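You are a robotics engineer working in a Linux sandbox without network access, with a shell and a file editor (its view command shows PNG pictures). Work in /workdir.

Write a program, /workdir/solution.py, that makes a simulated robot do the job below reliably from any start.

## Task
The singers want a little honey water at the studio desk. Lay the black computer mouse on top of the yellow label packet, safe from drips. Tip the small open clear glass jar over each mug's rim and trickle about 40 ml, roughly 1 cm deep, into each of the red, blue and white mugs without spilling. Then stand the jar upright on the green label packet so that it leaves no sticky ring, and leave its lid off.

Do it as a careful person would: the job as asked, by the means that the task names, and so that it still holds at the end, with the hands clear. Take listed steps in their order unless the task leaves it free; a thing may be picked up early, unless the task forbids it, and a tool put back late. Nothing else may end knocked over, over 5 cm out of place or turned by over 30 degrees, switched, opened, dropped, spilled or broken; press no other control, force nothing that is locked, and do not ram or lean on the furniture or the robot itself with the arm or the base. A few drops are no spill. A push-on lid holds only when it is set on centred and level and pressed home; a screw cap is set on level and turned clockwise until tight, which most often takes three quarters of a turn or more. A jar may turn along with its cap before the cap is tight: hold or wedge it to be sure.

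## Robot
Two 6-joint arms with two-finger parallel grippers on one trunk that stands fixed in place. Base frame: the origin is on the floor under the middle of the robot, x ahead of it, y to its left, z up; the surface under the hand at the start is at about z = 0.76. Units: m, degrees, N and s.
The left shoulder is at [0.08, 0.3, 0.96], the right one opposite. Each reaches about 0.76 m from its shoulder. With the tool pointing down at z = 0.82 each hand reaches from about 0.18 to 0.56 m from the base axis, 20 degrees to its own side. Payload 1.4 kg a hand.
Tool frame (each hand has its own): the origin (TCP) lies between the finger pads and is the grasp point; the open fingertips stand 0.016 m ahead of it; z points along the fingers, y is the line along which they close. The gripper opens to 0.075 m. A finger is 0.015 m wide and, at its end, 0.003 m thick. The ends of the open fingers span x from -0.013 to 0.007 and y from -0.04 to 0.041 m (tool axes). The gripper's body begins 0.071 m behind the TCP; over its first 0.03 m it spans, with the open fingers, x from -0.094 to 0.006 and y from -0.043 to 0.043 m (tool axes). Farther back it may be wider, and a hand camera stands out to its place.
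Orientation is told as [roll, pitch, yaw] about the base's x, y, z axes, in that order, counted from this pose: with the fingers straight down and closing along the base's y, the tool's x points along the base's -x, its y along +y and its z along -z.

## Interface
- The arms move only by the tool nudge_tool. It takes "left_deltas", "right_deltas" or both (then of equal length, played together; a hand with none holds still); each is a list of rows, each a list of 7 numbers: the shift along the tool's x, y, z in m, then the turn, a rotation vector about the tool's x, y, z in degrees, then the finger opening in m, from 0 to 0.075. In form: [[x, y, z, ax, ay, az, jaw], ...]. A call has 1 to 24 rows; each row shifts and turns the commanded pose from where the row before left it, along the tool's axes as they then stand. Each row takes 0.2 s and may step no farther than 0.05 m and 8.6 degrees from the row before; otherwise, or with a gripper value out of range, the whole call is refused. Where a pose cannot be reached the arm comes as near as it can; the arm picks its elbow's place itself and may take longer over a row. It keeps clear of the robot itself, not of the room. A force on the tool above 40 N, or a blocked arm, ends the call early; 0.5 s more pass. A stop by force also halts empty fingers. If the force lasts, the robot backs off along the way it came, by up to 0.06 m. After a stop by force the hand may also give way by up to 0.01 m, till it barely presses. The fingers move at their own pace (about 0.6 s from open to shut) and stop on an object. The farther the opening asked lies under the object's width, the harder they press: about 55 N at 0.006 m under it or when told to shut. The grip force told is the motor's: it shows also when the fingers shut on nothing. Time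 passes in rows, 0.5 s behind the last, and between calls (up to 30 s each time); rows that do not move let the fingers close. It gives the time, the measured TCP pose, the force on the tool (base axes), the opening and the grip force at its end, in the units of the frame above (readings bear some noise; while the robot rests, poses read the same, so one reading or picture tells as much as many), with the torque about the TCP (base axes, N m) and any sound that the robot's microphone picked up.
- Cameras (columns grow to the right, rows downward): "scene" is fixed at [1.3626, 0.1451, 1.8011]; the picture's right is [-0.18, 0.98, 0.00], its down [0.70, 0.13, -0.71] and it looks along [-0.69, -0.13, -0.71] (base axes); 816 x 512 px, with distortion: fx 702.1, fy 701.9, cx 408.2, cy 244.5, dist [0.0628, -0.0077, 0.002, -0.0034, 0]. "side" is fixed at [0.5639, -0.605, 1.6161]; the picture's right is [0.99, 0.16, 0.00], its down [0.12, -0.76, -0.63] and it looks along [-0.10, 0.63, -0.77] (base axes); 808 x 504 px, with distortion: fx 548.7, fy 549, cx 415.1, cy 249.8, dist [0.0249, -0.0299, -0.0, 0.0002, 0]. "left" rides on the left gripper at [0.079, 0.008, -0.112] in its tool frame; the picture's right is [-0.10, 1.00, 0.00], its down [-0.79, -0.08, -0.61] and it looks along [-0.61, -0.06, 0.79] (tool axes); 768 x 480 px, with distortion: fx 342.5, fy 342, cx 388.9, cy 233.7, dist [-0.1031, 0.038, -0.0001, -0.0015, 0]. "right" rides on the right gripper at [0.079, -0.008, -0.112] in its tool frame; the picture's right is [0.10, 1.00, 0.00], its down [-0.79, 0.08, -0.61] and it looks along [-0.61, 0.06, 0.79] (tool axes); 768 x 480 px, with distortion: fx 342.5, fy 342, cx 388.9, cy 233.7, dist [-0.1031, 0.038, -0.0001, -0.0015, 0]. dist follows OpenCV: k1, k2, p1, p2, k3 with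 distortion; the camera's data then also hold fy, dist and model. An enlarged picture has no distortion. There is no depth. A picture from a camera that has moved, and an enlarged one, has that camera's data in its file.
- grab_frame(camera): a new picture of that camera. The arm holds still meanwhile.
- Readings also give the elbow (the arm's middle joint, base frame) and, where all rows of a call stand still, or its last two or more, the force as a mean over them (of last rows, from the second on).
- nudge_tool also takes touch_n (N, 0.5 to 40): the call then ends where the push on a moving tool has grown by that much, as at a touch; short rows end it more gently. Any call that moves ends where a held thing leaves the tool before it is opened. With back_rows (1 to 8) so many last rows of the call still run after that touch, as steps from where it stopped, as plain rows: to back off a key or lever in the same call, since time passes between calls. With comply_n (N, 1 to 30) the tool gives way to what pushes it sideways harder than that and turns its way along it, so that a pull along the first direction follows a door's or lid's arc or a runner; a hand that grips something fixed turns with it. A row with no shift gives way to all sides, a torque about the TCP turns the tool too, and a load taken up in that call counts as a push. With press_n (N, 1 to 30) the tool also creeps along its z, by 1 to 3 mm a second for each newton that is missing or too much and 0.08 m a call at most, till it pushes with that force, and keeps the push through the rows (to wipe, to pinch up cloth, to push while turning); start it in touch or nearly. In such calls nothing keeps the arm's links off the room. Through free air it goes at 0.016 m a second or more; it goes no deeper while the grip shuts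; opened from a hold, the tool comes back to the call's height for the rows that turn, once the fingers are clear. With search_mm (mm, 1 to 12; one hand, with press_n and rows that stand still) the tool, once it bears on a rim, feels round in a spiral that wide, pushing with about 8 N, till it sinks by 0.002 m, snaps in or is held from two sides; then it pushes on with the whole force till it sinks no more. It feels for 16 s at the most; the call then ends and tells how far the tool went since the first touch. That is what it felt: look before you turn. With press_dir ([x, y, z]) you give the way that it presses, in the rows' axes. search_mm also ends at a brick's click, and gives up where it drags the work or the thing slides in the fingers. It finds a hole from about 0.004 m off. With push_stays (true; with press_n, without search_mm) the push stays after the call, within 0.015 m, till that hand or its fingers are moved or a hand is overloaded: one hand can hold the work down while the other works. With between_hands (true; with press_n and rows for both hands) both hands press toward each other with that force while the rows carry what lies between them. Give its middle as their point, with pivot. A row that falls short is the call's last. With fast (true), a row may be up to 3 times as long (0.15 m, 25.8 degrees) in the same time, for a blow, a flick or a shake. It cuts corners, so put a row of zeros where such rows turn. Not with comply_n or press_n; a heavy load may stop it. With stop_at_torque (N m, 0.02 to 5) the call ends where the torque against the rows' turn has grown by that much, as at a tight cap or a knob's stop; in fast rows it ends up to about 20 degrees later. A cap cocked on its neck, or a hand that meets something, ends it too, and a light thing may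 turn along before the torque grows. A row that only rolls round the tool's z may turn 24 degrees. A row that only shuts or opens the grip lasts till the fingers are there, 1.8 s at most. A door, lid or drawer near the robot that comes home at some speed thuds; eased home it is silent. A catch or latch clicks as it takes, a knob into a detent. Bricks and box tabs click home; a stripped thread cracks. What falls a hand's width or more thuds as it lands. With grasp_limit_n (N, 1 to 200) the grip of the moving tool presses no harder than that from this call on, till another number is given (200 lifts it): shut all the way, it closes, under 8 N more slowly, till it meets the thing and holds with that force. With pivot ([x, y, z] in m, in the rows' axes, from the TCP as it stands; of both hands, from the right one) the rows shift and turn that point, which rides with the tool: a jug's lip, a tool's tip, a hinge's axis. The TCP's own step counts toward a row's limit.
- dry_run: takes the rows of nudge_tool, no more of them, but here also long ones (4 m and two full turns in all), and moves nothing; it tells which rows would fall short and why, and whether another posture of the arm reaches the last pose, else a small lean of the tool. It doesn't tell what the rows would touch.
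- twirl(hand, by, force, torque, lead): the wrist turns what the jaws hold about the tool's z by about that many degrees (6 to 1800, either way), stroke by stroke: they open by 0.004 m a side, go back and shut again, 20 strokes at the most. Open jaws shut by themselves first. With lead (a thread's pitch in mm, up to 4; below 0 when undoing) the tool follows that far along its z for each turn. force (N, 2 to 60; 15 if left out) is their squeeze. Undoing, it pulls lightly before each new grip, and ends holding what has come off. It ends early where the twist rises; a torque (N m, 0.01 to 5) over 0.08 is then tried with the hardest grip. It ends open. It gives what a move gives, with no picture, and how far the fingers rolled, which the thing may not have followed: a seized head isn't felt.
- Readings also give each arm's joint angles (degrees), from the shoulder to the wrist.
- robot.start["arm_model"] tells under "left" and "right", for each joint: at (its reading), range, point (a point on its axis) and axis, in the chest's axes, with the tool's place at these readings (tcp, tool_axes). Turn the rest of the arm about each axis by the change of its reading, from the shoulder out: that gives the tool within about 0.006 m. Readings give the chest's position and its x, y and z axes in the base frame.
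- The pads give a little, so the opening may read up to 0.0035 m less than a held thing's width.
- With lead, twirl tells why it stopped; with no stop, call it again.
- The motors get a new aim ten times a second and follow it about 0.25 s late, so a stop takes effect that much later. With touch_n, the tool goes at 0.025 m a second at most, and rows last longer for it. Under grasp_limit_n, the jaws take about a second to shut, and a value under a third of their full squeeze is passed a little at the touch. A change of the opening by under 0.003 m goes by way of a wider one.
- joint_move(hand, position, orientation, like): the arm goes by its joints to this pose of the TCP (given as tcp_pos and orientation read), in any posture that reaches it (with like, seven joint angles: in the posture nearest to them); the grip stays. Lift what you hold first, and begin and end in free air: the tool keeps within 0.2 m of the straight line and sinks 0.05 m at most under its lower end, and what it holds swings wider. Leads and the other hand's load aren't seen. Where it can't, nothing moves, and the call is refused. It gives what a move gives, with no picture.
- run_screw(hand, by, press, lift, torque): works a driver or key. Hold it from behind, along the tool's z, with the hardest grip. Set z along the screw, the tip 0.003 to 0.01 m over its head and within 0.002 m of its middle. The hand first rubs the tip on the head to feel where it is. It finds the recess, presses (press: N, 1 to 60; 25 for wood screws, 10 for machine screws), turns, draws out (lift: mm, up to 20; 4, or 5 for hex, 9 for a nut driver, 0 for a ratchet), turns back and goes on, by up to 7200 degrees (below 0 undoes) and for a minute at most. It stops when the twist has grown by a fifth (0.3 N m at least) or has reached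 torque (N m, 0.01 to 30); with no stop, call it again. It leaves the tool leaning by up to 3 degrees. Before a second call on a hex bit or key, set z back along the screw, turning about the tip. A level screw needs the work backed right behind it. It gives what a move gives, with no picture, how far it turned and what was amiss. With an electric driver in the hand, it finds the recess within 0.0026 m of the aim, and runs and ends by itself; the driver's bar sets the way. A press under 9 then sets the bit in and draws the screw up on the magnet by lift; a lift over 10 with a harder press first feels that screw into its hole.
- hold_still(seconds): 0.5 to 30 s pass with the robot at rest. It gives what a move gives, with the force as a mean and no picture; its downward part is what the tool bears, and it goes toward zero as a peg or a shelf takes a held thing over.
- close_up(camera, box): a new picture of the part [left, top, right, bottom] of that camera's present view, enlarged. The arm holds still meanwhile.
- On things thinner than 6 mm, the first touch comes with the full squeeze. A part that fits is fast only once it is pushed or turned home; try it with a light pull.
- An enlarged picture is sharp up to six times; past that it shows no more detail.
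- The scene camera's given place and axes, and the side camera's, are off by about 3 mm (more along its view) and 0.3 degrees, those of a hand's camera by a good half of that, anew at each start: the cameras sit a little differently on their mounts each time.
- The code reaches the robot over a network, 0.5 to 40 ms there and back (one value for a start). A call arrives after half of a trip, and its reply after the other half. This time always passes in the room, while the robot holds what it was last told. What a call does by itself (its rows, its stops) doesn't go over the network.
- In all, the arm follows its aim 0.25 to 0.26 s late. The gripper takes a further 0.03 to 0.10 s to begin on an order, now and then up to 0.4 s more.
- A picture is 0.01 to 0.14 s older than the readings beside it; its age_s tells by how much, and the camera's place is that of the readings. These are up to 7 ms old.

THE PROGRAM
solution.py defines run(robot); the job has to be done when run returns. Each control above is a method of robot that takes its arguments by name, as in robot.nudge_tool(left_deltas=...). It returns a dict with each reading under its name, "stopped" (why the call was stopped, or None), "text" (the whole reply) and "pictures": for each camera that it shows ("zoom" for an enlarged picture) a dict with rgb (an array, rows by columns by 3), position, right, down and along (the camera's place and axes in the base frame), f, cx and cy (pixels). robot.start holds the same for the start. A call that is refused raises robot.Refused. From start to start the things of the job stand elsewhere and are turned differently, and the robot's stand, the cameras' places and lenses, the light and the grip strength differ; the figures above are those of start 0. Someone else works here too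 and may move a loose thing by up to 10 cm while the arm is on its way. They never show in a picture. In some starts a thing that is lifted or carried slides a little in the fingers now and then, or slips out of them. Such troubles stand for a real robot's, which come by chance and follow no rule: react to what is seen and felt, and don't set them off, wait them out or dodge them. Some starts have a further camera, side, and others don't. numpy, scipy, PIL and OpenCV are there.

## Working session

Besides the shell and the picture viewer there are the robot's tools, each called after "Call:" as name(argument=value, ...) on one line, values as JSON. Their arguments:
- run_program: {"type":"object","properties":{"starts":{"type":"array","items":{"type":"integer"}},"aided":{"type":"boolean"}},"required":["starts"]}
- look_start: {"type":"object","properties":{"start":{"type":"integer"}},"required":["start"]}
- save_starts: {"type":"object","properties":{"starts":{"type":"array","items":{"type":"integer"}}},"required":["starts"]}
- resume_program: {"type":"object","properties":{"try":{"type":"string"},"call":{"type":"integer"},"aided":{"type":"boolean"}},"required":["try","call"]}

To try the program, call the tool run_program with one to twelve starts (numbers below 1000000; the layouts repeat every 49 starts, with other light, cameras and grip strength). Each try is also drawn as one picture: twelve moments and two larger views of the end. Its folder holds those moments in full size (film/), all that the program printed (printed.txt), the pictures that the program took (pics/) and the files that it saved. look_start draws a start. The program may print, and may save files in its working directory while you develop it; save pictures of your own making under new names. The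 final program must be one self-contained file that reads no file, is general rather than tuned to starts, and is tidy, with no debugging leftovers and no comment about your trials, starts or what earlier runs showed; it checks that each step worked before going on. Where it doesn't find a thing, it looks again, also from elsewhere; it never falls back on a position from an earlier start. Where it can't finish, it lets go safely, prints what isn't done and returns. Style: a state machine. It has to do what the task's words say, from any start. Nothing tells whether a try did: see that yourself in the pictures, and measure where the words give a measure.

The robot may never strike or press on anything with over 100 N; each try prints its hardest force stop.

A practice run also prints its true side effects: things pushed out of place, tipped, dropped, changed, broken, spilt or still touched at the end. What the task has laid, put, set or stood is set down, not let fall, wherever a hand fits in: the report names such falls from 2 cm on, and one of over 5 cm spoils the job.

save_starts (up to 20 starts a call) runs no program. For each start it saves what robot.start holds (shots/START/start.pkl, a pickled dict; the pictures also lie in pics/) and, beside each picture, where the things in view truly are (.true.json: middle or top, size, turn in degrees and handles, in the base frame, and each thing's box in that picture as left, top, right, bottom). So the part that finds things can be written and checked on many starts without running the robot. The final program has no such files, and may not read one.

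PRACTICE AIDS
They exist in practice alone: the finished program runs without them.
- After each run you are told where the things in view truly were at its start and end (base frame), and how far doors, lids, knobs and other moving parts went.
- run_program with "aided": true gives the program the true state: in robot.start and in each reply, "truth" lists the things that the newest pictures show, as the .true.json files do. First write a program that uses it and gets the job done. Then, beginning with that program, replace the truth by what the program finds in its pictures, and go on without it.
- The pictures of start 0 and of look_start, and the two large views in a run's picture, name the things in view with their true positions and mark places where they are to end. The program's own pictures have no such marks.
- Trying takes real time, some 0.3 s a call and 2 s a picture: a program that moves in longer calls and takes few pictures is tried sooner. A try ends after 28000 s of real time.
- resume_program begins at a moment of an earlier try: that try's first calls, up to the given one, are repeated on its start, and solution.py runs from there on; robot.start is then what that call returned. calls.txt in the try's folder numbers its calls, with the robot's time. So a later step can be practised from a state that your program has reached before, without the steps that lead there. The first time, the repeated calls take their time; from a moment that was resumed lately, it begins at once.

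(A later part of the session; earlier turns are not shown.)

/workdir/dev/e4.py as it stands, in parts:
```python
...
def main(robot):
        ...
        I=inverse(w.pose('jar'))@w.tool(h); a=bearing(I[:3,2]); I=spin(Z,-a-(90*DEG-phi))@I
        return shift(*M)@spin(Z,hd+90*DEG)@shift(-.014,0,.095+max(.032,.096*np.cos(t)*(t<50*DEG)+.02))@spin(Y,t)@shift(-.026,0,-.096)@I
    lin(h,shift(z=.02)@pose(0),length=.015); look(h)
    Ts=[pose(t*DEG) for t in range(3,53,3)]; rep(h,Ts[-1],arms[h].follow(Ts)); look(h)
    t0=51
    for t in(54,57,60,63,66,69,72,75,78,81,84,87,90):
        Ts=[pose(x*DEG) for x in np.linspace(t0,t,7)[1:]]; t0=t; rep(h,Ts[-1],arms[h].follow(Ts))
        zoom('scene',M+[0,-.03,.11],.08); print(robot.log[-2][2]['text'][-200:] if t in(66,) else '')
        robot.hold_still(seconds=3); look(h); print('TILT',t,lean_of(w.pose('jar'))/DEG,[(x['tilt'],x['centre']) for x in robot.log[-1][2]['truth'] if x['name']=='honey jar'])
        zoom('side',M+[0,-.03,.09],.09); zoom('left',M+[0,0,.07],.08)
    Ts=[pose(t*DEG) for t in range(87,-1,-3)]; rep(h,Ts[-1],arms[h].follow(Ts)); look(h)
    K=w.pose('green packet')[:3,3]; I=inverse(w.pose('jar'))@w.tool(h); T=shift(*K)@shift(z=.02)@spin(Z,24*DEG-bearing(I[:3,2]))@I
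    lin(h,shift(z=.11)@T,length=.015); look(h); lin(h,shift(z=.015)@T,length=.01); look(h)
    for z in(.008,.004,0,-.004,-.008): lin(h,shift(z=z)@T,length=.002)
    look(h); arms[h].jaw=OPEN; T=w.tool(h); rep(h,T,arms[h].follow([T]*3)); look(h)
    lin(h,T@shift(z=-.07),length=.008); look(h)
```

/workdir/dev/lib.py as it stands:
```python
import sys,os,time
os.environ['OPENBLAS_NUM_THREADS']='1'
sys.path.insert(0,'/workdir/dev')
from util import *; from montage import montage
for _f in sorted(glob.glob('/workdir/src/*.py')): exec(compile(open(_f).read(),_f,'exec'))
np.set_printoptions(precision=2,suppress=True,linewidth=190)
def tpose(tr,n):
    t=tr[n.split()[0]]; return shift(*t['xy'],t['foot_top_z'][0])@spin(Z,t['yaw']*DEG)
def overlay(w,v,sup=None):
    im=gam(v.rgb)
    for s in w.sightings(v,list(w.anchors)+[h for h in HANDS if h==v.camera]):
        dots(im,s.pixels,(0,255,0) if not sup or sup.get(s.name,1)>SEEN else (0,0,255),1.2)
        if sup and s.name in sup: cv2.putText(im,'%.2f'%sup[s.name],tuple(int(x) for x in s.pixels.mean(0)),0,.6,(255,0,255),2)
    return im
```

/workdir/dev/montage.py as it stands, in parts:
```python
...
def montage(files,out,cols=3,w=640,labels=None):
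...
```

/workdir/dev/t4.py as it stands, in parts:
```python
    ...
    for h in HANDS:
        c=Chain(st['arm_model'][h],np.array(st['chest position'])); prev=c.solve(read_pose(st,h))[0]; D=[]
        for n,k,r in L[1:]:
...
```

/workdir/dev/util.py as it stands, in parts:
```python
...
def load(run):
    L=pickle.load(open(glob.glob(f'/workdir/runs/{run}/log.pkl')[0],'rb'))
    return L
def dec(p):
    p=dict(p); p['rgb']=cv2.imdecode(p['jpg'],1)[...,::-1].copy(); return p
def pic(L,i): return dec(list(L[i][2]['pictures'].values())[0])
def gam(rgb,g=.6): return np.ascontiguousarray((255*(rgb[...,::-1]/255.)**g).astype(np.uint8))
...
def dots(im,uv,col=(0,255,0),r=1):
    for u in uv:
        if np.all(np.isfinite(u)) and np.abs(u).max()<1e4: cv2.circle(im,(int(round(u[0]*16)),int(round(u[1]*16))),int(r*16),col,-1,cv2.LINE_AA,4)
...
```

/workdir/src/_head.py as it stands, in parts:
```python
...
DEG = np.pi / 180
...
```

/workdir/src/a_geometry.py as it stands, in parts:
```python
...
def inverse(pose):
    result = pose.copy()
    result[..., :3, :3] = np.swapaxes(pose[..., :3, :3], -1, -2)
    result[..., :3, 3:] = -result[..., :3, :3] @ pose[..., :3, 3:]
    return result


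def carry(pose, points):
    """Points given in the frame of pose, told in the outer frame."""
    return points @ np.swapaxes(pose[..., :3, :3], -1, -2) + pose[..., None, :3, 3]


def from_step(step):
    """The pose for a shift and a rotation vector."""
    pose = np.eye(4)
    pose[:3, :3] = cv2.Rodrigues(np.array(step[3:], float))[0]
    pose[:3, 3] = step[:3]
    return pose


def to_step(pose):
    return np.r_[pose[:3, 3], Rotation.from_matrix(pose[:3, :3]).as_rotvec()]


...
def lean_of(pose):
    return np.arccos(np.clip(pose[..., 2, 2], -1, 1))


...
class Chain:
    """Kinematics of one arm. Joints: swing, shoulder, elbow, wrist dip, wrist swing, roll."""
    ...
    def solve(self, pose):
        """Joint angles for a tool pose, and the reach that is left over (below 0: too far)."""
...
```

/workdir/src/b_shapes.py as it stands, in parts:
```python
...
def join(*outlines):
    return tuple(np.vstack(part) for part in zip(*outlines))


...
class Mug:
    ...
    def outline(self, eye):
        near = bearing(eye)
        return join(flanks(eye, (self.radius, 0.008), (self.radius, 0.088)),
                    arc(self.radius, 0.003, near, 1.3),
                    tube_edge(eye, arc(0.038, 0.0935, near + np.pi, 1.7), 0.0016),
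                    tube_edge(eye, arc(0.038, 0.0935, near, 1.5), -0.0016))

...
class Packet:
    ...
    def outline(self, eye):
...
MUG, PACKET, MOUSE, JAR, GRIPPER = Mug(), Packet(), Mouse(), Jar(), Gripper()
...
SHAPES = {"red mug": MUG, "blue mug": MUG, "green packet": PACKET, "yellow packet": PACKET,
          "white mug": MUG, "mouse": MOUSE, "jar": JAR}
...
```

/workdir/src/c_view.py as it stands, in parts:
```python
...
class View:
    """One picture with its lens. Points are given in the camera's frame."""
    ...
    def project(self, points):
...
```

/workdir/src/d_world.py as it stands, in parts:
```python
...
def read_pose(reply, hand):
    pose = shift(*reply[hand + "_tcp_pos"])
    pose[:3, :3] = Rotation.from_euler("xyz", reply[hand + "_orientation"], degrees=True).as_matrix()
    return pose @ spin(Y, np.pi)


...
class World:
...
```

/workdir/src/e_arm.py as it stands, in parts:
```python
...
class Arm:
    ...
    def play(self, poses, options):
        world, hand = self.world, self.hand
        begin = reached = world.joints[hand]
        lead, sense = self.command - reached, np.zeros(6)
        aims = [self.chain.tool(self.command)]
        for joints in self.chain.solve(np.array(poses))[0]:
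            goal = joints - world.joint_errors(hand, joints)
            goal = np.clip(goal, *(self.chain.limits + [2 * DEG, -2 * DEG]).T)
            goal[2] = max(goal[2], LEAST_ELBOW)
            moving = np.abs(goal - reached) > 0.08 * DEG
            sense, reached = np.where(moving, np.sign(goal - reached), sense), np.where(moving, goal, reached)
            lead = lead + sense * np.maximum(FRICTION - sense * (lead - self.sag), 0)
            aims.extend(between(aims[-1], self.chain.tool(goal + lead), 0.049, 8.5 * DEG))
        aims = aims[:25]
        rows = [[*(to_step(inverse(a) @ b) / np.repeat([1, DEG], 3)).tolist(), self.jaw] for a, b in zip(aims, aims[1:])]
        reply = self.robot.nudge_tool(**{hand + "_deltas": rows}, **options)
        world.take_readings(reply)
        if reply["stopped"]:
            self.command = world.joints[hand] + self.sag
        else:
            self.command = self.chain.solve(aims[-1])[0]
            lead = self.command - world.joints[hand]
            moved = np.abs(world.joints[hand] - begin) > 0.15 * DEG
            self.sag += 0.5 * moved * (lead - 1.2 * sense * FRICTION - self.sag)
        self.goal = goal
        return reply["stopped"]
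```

View /workdir/out/m1.png

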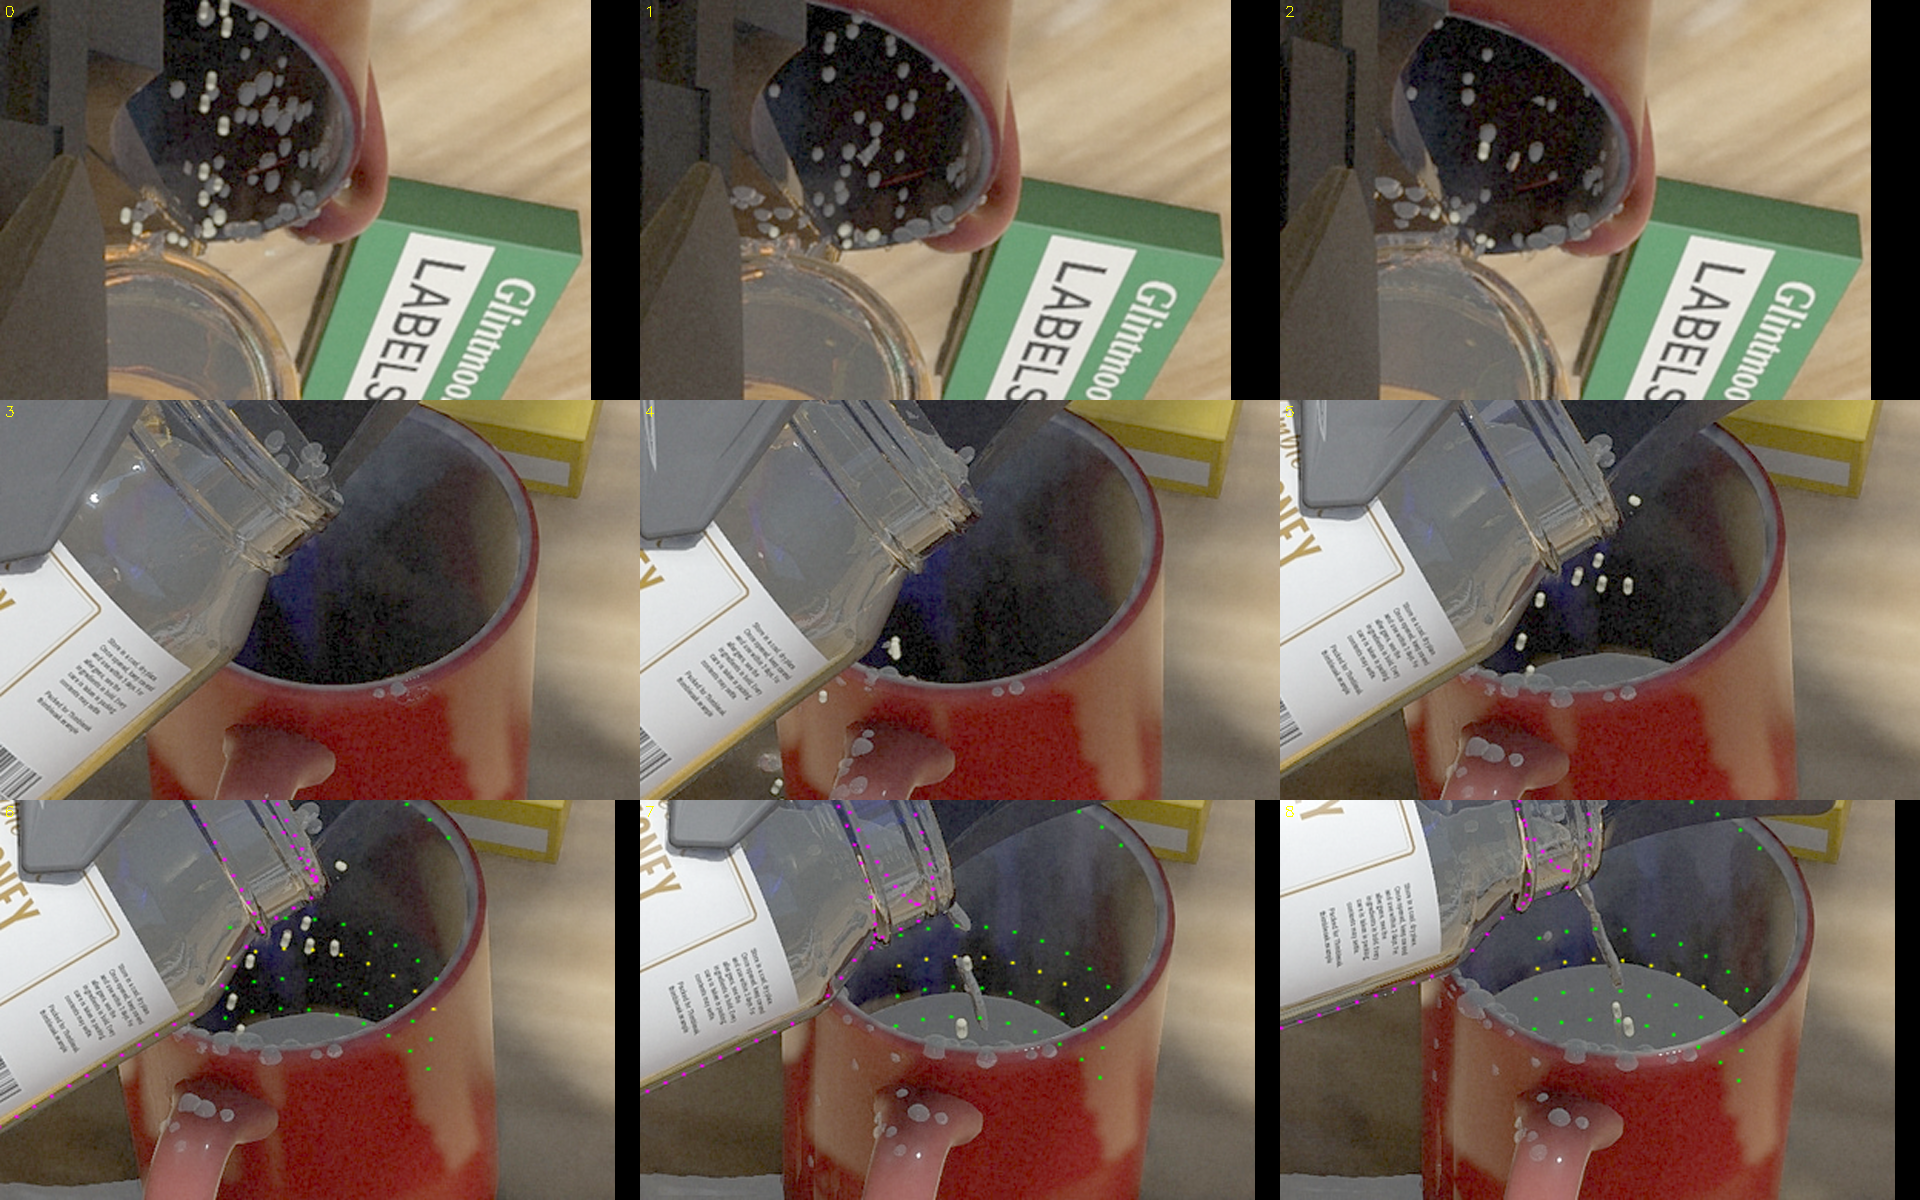

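```bash
cd /workdir && cat > dev/v4.py <<'E'
from lib import *
L=load(sys.argv[1]); st=L[0][2]; h=sys.argv[2]
c=Chain(st['arm_model'][h],np.array(st['chest position'])); C=read_pose(st,h); qp=c.solve(C)[0]
for i,(n,k,r) in enumerate(L):
    if n=='nudge_tool' and h+'_deltas' in k:
        for row in k[h+'_deltas']: C=C@from_step(np.array(row[:6])*np.repeat([1,DEG],3))
    elif n!='hold_still' or i>45: continue
    T=read_pose(r,h); q=c.solve(T)[0]
    print(i,n[0],'read-cmd',np.round((T-C)[:3,3]*1000),np.round(to_step(T@inverse(C))[3:]/DEG,1),'dq',np.round((q-c.solve(C)[0])/DEG,1),'q',np.round(q/DEG),''.join('+' if x>.002 else '-' if x<-.002 else '0' for x in q-qp),r[h+'_torque']); qp=q
for i in map(int,sys.argv[3:]): print(L[i][2]['text'][:330]); print([k for k in L[i][2]])
E
python3 dev/v4.py 007_start0 right 26 109 | sed 's/  */ /g;s/\. / /g'
```

```text
2 n read-cmd [-0 -1 -5.] [ 0.1 1 -0.2] dq [-0.2 0.9 0.1 -0 0.1 -0 ] q [ -0 -65 67 89 1 -0.] ---+00 [-0.01, -0.05, -0.01]
5 n read-cmd [ 1 1 -3.] [-0.4 0.6 0.1] dq [-0 0.7 -0.5 0.5 0.1 -0.1] q [ 30 -92 111 15 -18 11.] +-+--+ [-0.08, 0.1, 0.03]
6 n read-cmd [ 1 1 -2.] [-0.4 0.7 0.1] dq [ 0 0.6 -0.7 0.8 0.1 -0 ] q [ 31 -93 113 12 -18 11.] +-+--+ [-0.05, 0.12, 0.04]
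8 n read-cmd [-0 2 5.] [ 0.2 -0.2 -0.1] dq [ 0.3 -0.9 -0.2 1 -0.3 0.3] q [ 31 -75 128 -21 -16 10.] -++-+- [-0.04, 0.07, -0.02]
10 n read-cmd [-4 -1 0.] [ 0.2 0.6 -0.2] dq [ 0.1 -0.9 0.6 0.8 -0 0.5] q [ 28 -66 120 -24 -13 8.] -+--+- [0.0, 0.09, -0.03]
12 n read-cmd [-2 -1 2.] [ 0.4 0 -0.1] dq [-0.1 -0.8 0.6 0.1 0.2 0.3] q [ 28 -66 120 -24 -13 8.] +00+-- [0.05, 0.02, 0.01]
14 n read-cmd [-3 0 1.] [-0.3 0.2 -0.1] dq [ 0.3 -0.6 0.4 0.5 -0.4 0.1] q [ 27 -61 116 -25 -13 7.] -+--+- [-0.04, -0.01, -0.05]
16 n read-cmd [-3 1 3.] [ 0.1 -0.1 0 ] dq [ 0.3 -1 0.7 0.1 -0.2 0.1] q [ 26 -58 113 -25 -11 7.] -+--+- [0.04, 0.03, -0.05]
20 n read-cmd [-3 1 3.] [-0.1 -0.1 -0 ] dq [ 0.4 -0.9 0.6 0.2 -0.4 0.1] q [ 26 -58 113 -25 -12 7.] 0000-0 [0.05, 0.0, 0.01]
22 n read-cmd [-18 -7 -35.] [-2.5 5.7 0.3] dq [0.1 1.5 2 2.6 0.2 0.1] q [ 26 -74 107 2 -11 7.] ---++0 [0.05, -0.1, 0.01]
24 n read-cmd [-12 -16 -34.] [-3.5 5.6 -1 ] dq [-0.6 0.3 2.4 4 -0.5 -0 ] q [ 30 -53 66 20 14 -8.] ++-++- [0.25, -0.1, 0.04]
26 n read-cmd [11 1 44.] [ 7.5 -3.2 -1.4] dq [-1 -2.9 -1.2 -2 0.9 3.8] q [ 40 -48 74 -9 -19 -42.] +++--- [0.86, 0.59, 0.74]
28 n read-cmd [14 5 37.] [ 4.4 -4.3 -1 ] dq [-0.5 -2 -1.3 -2.6 -0.3 0.7] q [ 41 -43 76 -9 -22 -52.] ++++-- [0.21, 0.21, 0.11]
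30 h read-cmd [14 5 37.] [ 4.4 -4.4 -1.1] dq [-0.5 -2 -1.3 -2.7 -0.3 0.7] q [ 41 -43 76 -9 -23 -52.] 000-00 [0.21, 0.19, 0.08]
34 n read-cmd [10 3 28.] [ 3.8 -3.1 -0.7] dq [-0.5 -1.8 -0.8 -1.9 0.2 0.9] q [ 41 -43 76 -8 -22 -52.] 0--+0+ [0.19, 0.09, 0.1]
36 h read-cmd [10 3 28.] [ 3.8 -3.1 -0.7] dq [-0.5 -1.7 -0.8 -1.9 0.2 0.9] q [ 41 -43 76 -8 -23 -52.] 000000 [0.16, 0.18, 0.1]
40 n read-cmd [ 9 4 29.] [ 4.2 -3.5 -0.6] dq [-0.4 -1.8 -0.5 -2.7 0.2 1 ] q [ 42 -43 76 -10 -24 -55.] +++--- [0.16, 0.15, 0.1]
42 h read-cmd [ 9 4 29.] [ 4.2 -3.5 -0.6] dq [-0.3 -1.8 -0.5 -2.7 0.1 1 ] q [ 42 -43 76 -10 -24 -55.] 000000 [0.14, 0.19, 0.08]
46 n read-cmd [ 9 5 28.] [ 4 -3 -0.4] dq [-0.4 -1.8 -0.8 -1.9 0.4 1 ] q [ 42 -42 76 -10 -26 -57.] ++---- [0.24, 0.04, 0.07]
52 n read-cmd [ 9 4 27.] [ 3.7 -2.9 -0.4] dq [-0.4 -1.7 -0.8 -1.8 0.3 0.8] q [ 42 -42 76 -12 -28 -60.] +++--- [0.23, 0.05, 0.01]
58 n read-cmd [ 7 3 23.] [ 3.1 -2.7 -0.4] dq [-0.3 -1.4 -0.6 -1.9 0.1 0.5] q [ 43 -41 77 -14 -29 -63.] +++--- [0.13, 0.13, 0.0]
64 n read-cmd [ 5 4 21.] [ 2.7 -2.1 -0.1] dq [-0.1 -1.4 -0.8 -0.9 0.2 0.6] q [ 43 -40 76 -15 -30 -66.] ++---- [0.12, -0.02, 0.03]
70 n read-cmd [ 3 3 15.] [ 1.8 -0.7 0.2] dq [-0.2 -1.4 -0.4 0.5 0.7 0.7] q [ 44 -40 77 -17 -31 -69.] +++--- [0.05, 0.21, -0.03]
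76 n read-cmd [-0 -0 3.] [1.4 0.7 0.2] dq [-0.2 -1.1 0.3 1.2 0.8 1.6] q [ 44 -39 77 -20 -33 -71.] ++0--- [0.07, 0.2, 0.02]
82 n read-cmd [-1 -4 -4.] [ 0.6 1.7 -0.1] dq [-0.4 -0.7 0.5 2.1 0.7 1.8] q [ 44 -38 77 -22 -35 -75.] ++0--- [0.19, 0.29, 0.09]
88 n read-cmd [ 1 -9 -9.] [-0.3 2.2 -0.9] dq [-0.8 -0.5 0.6 2.7 0.2 1.7] q [ 44 -37 77 -25 -37 -79.] ++0--- [0.13, 0.51, 0.2]
94 n read-cmd [ 2 -15 -11.] [-0.4 2.6 -1.8] dq [-1.1 -0.6 1 3.1 -0.4 2.2] q [ 45 -37 77 -28 -38 -82.] +++--- [0.14, 0.36, 0.12]
100 n read-cmd [ 5 -19 -12.] [-0.1 2.4 -2.4] dq [-1.4 -0.5 1.2 2.4 -0.7 2.2] q [ 45 -35 77 -32 -39 -87.] ++---- [0.18, 0.51, 0.25]
106 n read-cmd [-11 -23 -62.] [-7.1 7 -1.8] dq [-0.6 3.5 1.6 4.8 -1.9 -0.8] q [ 35 -49 69 16 -4 -29.] ---+++ [-0.07, 0.0, 0.02]
107 n read-cmd [-15 -7 -34.] [-4.7 5.3 0.5] dq [ 0.4 1 0.6 5.7 -0.5 -1.3] q [ 31 -52 70 14 17 -7.] --+-++ [-0.14, -0.17, 0.07]
109 n read-cmd [ -7 -1 -14.] [-1.4 2.8 0.5] dq [ 0.1 1.9 -2.8 4.1 0.2 -0.5] q [ 22 -16 4 44 5 2.] -+-+-+ [-0.06, 0.1, 0.08]
111 n read-cmd [ -7 -4 -17.] [-0.9 3.6 -0.2] dq [-0.2 1.8 -2.5 4.3 0.2 0.6] q [23 -9 6 31 4 1.] +++--- [0.02, 0.12, 0.0]
113 n read-cmd [-10 -6 -34.] [-1.7 4.5 -0.1] dq [-0.1 1.2 1.6 2 0.1 0.2] q [ 23 -12 14 27 3 -0.] 0-+--- [0.01, 0.11, 0.04]
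114 n read-cmd [ -7 -4 -19.] [-1.6 2.9 -0.1] dq [ 0 0.6 0.5 2.2 -0.3 -0.2] q [ 23 -10 10 28 4 0.] 0+-+++ [0.0, -0.15, 0.07]
115 n read-cmd [ -6 -2 -14.] [-1.3 2.5 0 ] dq [ 0.1 1.1 -1.2 2.9 -0.1 -0.2] q [23 -9 11 27 4 0.] -++-00 [0.07, -0.11, 0.01]
116 n read-cmd [ -6 -2 -21.] [-1.2 2.4 0.1] dq [ 0.1 0.8 1.2 0.7 -0.1 -0.2] q [ 23 -11 14 24 3 0.] 0-+--0 [-0.06, 0.05, 0.01]
117 n read-cmd [-4 -2 -7.] [-0.9 1.4 -0.1] dq [ 0.1 0.6 -0.8 1.9 -0.3 -0.2] q [23 -9 11 27 4 0.] 0+-++0 [-0.03, -0.01, 0.05]
119 n read-cmd [-1 -1 -5.] [-0.6 0.6 -0.1] dq [ 0 0.6 -0.8 1 -0.3 -0.2] q [23 -9 10 26 4 0.] 000-00 [-0.05, 0.07, 0.03]
121 n read-cmd [ 0 -0 -11.] [-0.6 1 -0.1] dq [ 0 1.4 -0.9 0.6 -0.2 -0.1] q [ 23 -36 56 8 4 0.] 0-+-0+ [-0.06, 0.04, -0.02]
time: 35.3
left_tcp_pos: [0.5374, 0.1626, 0.9587]
left_orientation: [6.1, -20.8, -32.4]
left_ft_force: [3.9, 3.5, -4.8]
left_torque: [0.03, -0.13, 0.1]
left_opening: 0.0743
left_grasp_force: 0.1
left_joint angles: [17.5, 42.9, 0.0, 50.7, 64.8, 90.6, -14.0]
left_elbow: [0.2498, 0.2401, 1.1531]
right_tcp_pos: [0.5952, 0.0371, 0.95
['stopped', 'text', 'time', 'left_tcp_pos', 'left_orientation', 'left_ft_force', 'left_torque', 'left_opening', 'left_grasp_force', 'left_joint angles', 'left_elbow', 'right_tcp_pos', 'right_orientation', 'right_ft_force', 'right_torque', 'right_opening', 'right_grasp_force', 'right_joint angles', 'right_elbow', "right joints allow a turn about the tool's z of", 'chest position', 'chest axes', 'truth', 'pictures', 'wall', 'dbg']
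time: 124.1
left_tcp_pos: [0.5269, 0.1299, 0.9802]
left_orientation: [0.9, -24.4, -33.4]
left_ft_force: [-1.7, 0.3, 0.5]
left_torque: [-0.02, -0.05, 0.04]
left_opening: 0.075
left_grasp_force: 0.2
left_joint angles: [19.5, 40.9, 0.0, 49.7, 65.5, 85.2, -12.7]
left_elbow: [0.2421, 0.2359, 1.16]
right_tcp_pos: [0.703, -0.0233, 0.91
['stopped', 'text', 'time', 'left_tcp_pos', 'left_orientation', 'left_ft_force', 'left_torque', 'left_opening', 'left_grasp_force', 'left_joint angles', 'left_elbow', 'right_tcp_pos', 'right_orientation', 'right_ft_force', 'right_torque', 'right_opening', 'right_grasp_force', 'right_joint angles', 'right_elbow', "right joints allow a turn about the tool's z of", 'chest position', 'chest axes', 'truth', 'pictures', 'wall', 'dbg']
```

```bash
cd /workdir && cat > dev/v5.py <<'E'
from lib import *
L=load('007_start0'); st=dict(L[0][2]); st['pictures']={c:dec(p) for c,p in st['pictures'].items()}; w=World(st)
ims=[]
for i,(n,k,r) in enumerate(L):
    if n=='grab_frame' and k['camera']=='right' and i>=17:
        d=r['dbg']; tool=d['eye']@inverse(w.mounts['right']); I=inverse(tool)@d['poses']['jar']
        t=[x for x in r['truth'] if x['name']=='honey jar']
        if not t: continue
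        print(i,'axis in tool y %.2f dip %.2f'%(np.arcsin(I[1,2])/DEG,np.arctan2(-I[2,2],-I[0,2])/DEG),'pt',carry(I,np.array([[0,0,.056]]))[0]*1000,'lean %.1f'%(lean_of(d['poses']['jar'])/DEG),t[0]['tilt'],'cerr',(carry(d['poses']['jar'],np.array([[0,0,.048]]))[0]-t[0]['centre'])*1000,t[0]['foot_top_z'], t[0]['size'])
        if i in(21,25,55,97):
            v=View('right',pic(L,i)); im=gam(v.rgb)
            for nme,P in d['poses'].items():
                T=inverse(d['eye'])@P; pts=carry(T,SHAPES[nme].outline(inverse(T)[:3,3])[0]); dots(im,v.project(pts[pts[:,2]>.03]),(0,255,0),.8)
            dots(im,v.project(carry(inverse(w.mounts['right']),GRIPPER.outline(.0689)[0])),(0,0,255),.8)
            ims.append(im)
montage(ims,'out/m1.png',2,960)
E
python3 dev/v5.py | sed 's/  */ /g'
```

```text
17 axis in tool y 0.18 dip 29.70 pt [-0.91 -0.44 3.52] lean 0.0 0 cerr [-0.3 -0.17 -0.03] [0.76, 0.856] [0.07, 0.07, 0.096]
21 axis in tool y 0.83 dip 30.59 pt [-1.22 0.37 3.52] lean 1.1 0 cerr [-0.31 -0.01 -0.78] [0.76, 0.856] [0.07, 0.07, 0.096]
23 axis in tool y 0.88 dip 30.80 pt [-1.21 0.39 3.48] lean 5.2 6 cerr [-0.36 -0.58 -1.37] [0.837, 0.941] [0.07, 0.07, 0.096]
25 axis in tool y 0.98 dip 30.64 pt [-1.2 0.3 3.79] lean 3.4 5 cerr [-0.44 1.03 -1.49] [0.877, 0.979] [0.07, 0.07, 0.096]
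27 axis in tool y 1.04 dip 30.46 pt [-0.94 0.28 3.72] lean 47.2 46 cerr [-1. 1.1 -0.48] [0.878, 1.004] [0.07, 0.07, 0.096]
31 axis in tool y 1.08 dip 30.43 pt [-0.89 0.23 3.69] lean 57.2 56 cerr [-2.36 -1.06 0.79] [0.829, 0.943] [0.07, 0.07, 0.096]
37 axis in tool y 1.07 dip 30.37 pt [-0.87 0.21 3.69] lean 57.1 56 cerr [-2.32 -0.71 1. ] [0.829, 0.943] [0.07, 0.07, 0.096]
43 axis in tool y 1.12 dip 30.35 pt [-0.83 0.2 3.67] lean 60.2 59 cerr [-2.3 -1.24 1.54] [0.831, 0.943] [0.07, 0.07, 0.096]
49 axis in tool y 1.09 dip 30.31 pt [-0.78 0.17 3.66] lean 63.1 61 cerr [-2.77 -0.89 1.33] [0.832, 0.943] [0.07, 0.07, 0.096]
55 axis in tool y 1.14 dip 30.28 pt [-0.78 0.18 3.68] lean 66.5 65 cerr [-3.55 -0.38 1.97] [0.834, 0.942] [0.07, 0.07, 0.096]
61 axis in tool y 1.19 dip 30.29 pt [-0.73 0.2 3.66] lean 69.6 67 cerr [-3.11 -1.19 2.14] [0.836, 0.941] [0.07, 0.07, 0.096]
67 axis in tool y 1.18 dip 30.30 pt [-0.69 0.18 3.64] lean 72.4 70 cerr [-4.2 -0.16 2.34] [0.839, 0.941] [0.07, 0.07, 0.096]
73 axis in tool y 1.17 dip 30.30 pt [-0.66 0.16 3.64] lean 75.0 73 cerr [-3.97 -0.89 2.51] [0.841, 0.941] [0.07, 0.07, 0.096]
79 axis in tool y 1.16 dip 30.30 pt [-0.64 0.14 3.63] lean 77.2 75 cerr [-2.79 -1.38 3.08] [0.843, 0.94] [0.07, 0.07, 0.096]
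85 axis in tool y 1.15 dip 30.31 pt [-0.62 0.12 3.58] lean 81.1 79 cerr [-2.29 -1.12 2.51] [0.848, 0.94] [0.07, 0.07, 0.096]
91 axis in tool y 1.14 dip 30.30 pt [-0.61 0.1 3.58] lean 84.3 82 cerr [-2.52 -0.99 3.06] [0.856, 0.942] [0.07, 0.07, 0.096]
97 axis in tool y 1.15 dip 30.29 pt [-0.59 0.08 3.56] lean 86.9 85 cerr [-2.38 -0.57 2.9 ] [0.863, 0.944] [0.07, 0.07, 0.096]
103 axis in tool y 1.14 dip 30.28 pt [-0.59 0.07 3.58] lean 90.1 88 cerr [-2.52 -1.38 3.01] [0.872, 0.947] [0.07, 0.07, 0.096]
108 axis in tool y 1.13 dip 30.28 pt [-0.58 0.07 3.59] lean 2.1 4 cerr [-2.13 0.47 -1.67] [0.861, 0.964] [0.07, 0.07, 0.096]
110 axis in tool y 1.11 dip 30.31 pt [-0.6 0.07 3.6 ] lean 3.7 6 cerr [ 0.98 -1.86 3.28] [0.848, 0.953] [0.07, 0.07, 0.096]
112 axis in tool y 1.10 dip 30.35 pt [-0.6 0.07 3.61] lean 1.0 2 cerr [-0.91 -0.85 -0.39] [0.799, 0.898] [0.07, 0.07, 0.096]
118 axis in tool y 1.10 dip 30.35 pt [-0.62 0.07 3.64] lean 0.8 2 cerr [-1.25 -0.97 -0.41] [0.779, 0.878] [0.07, 0.07, 0.096]
120 axis in tool y 1.12 dip 30.35 pt [-0.58 0.09 3.64] lean 1.7 0 cerr [ 2.22 -0.8 3.28] [0.78, 0.876] [0.07, 0.07, 0.096]
122 axis in tool y 1.12 dip 30.35 pt [-0.58 0.09 3.64] lean 2.1 0 cerr [-52.35 -25.22 41.07] [0.78, 0.876] [0.07, 0.07, 0.096]
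```

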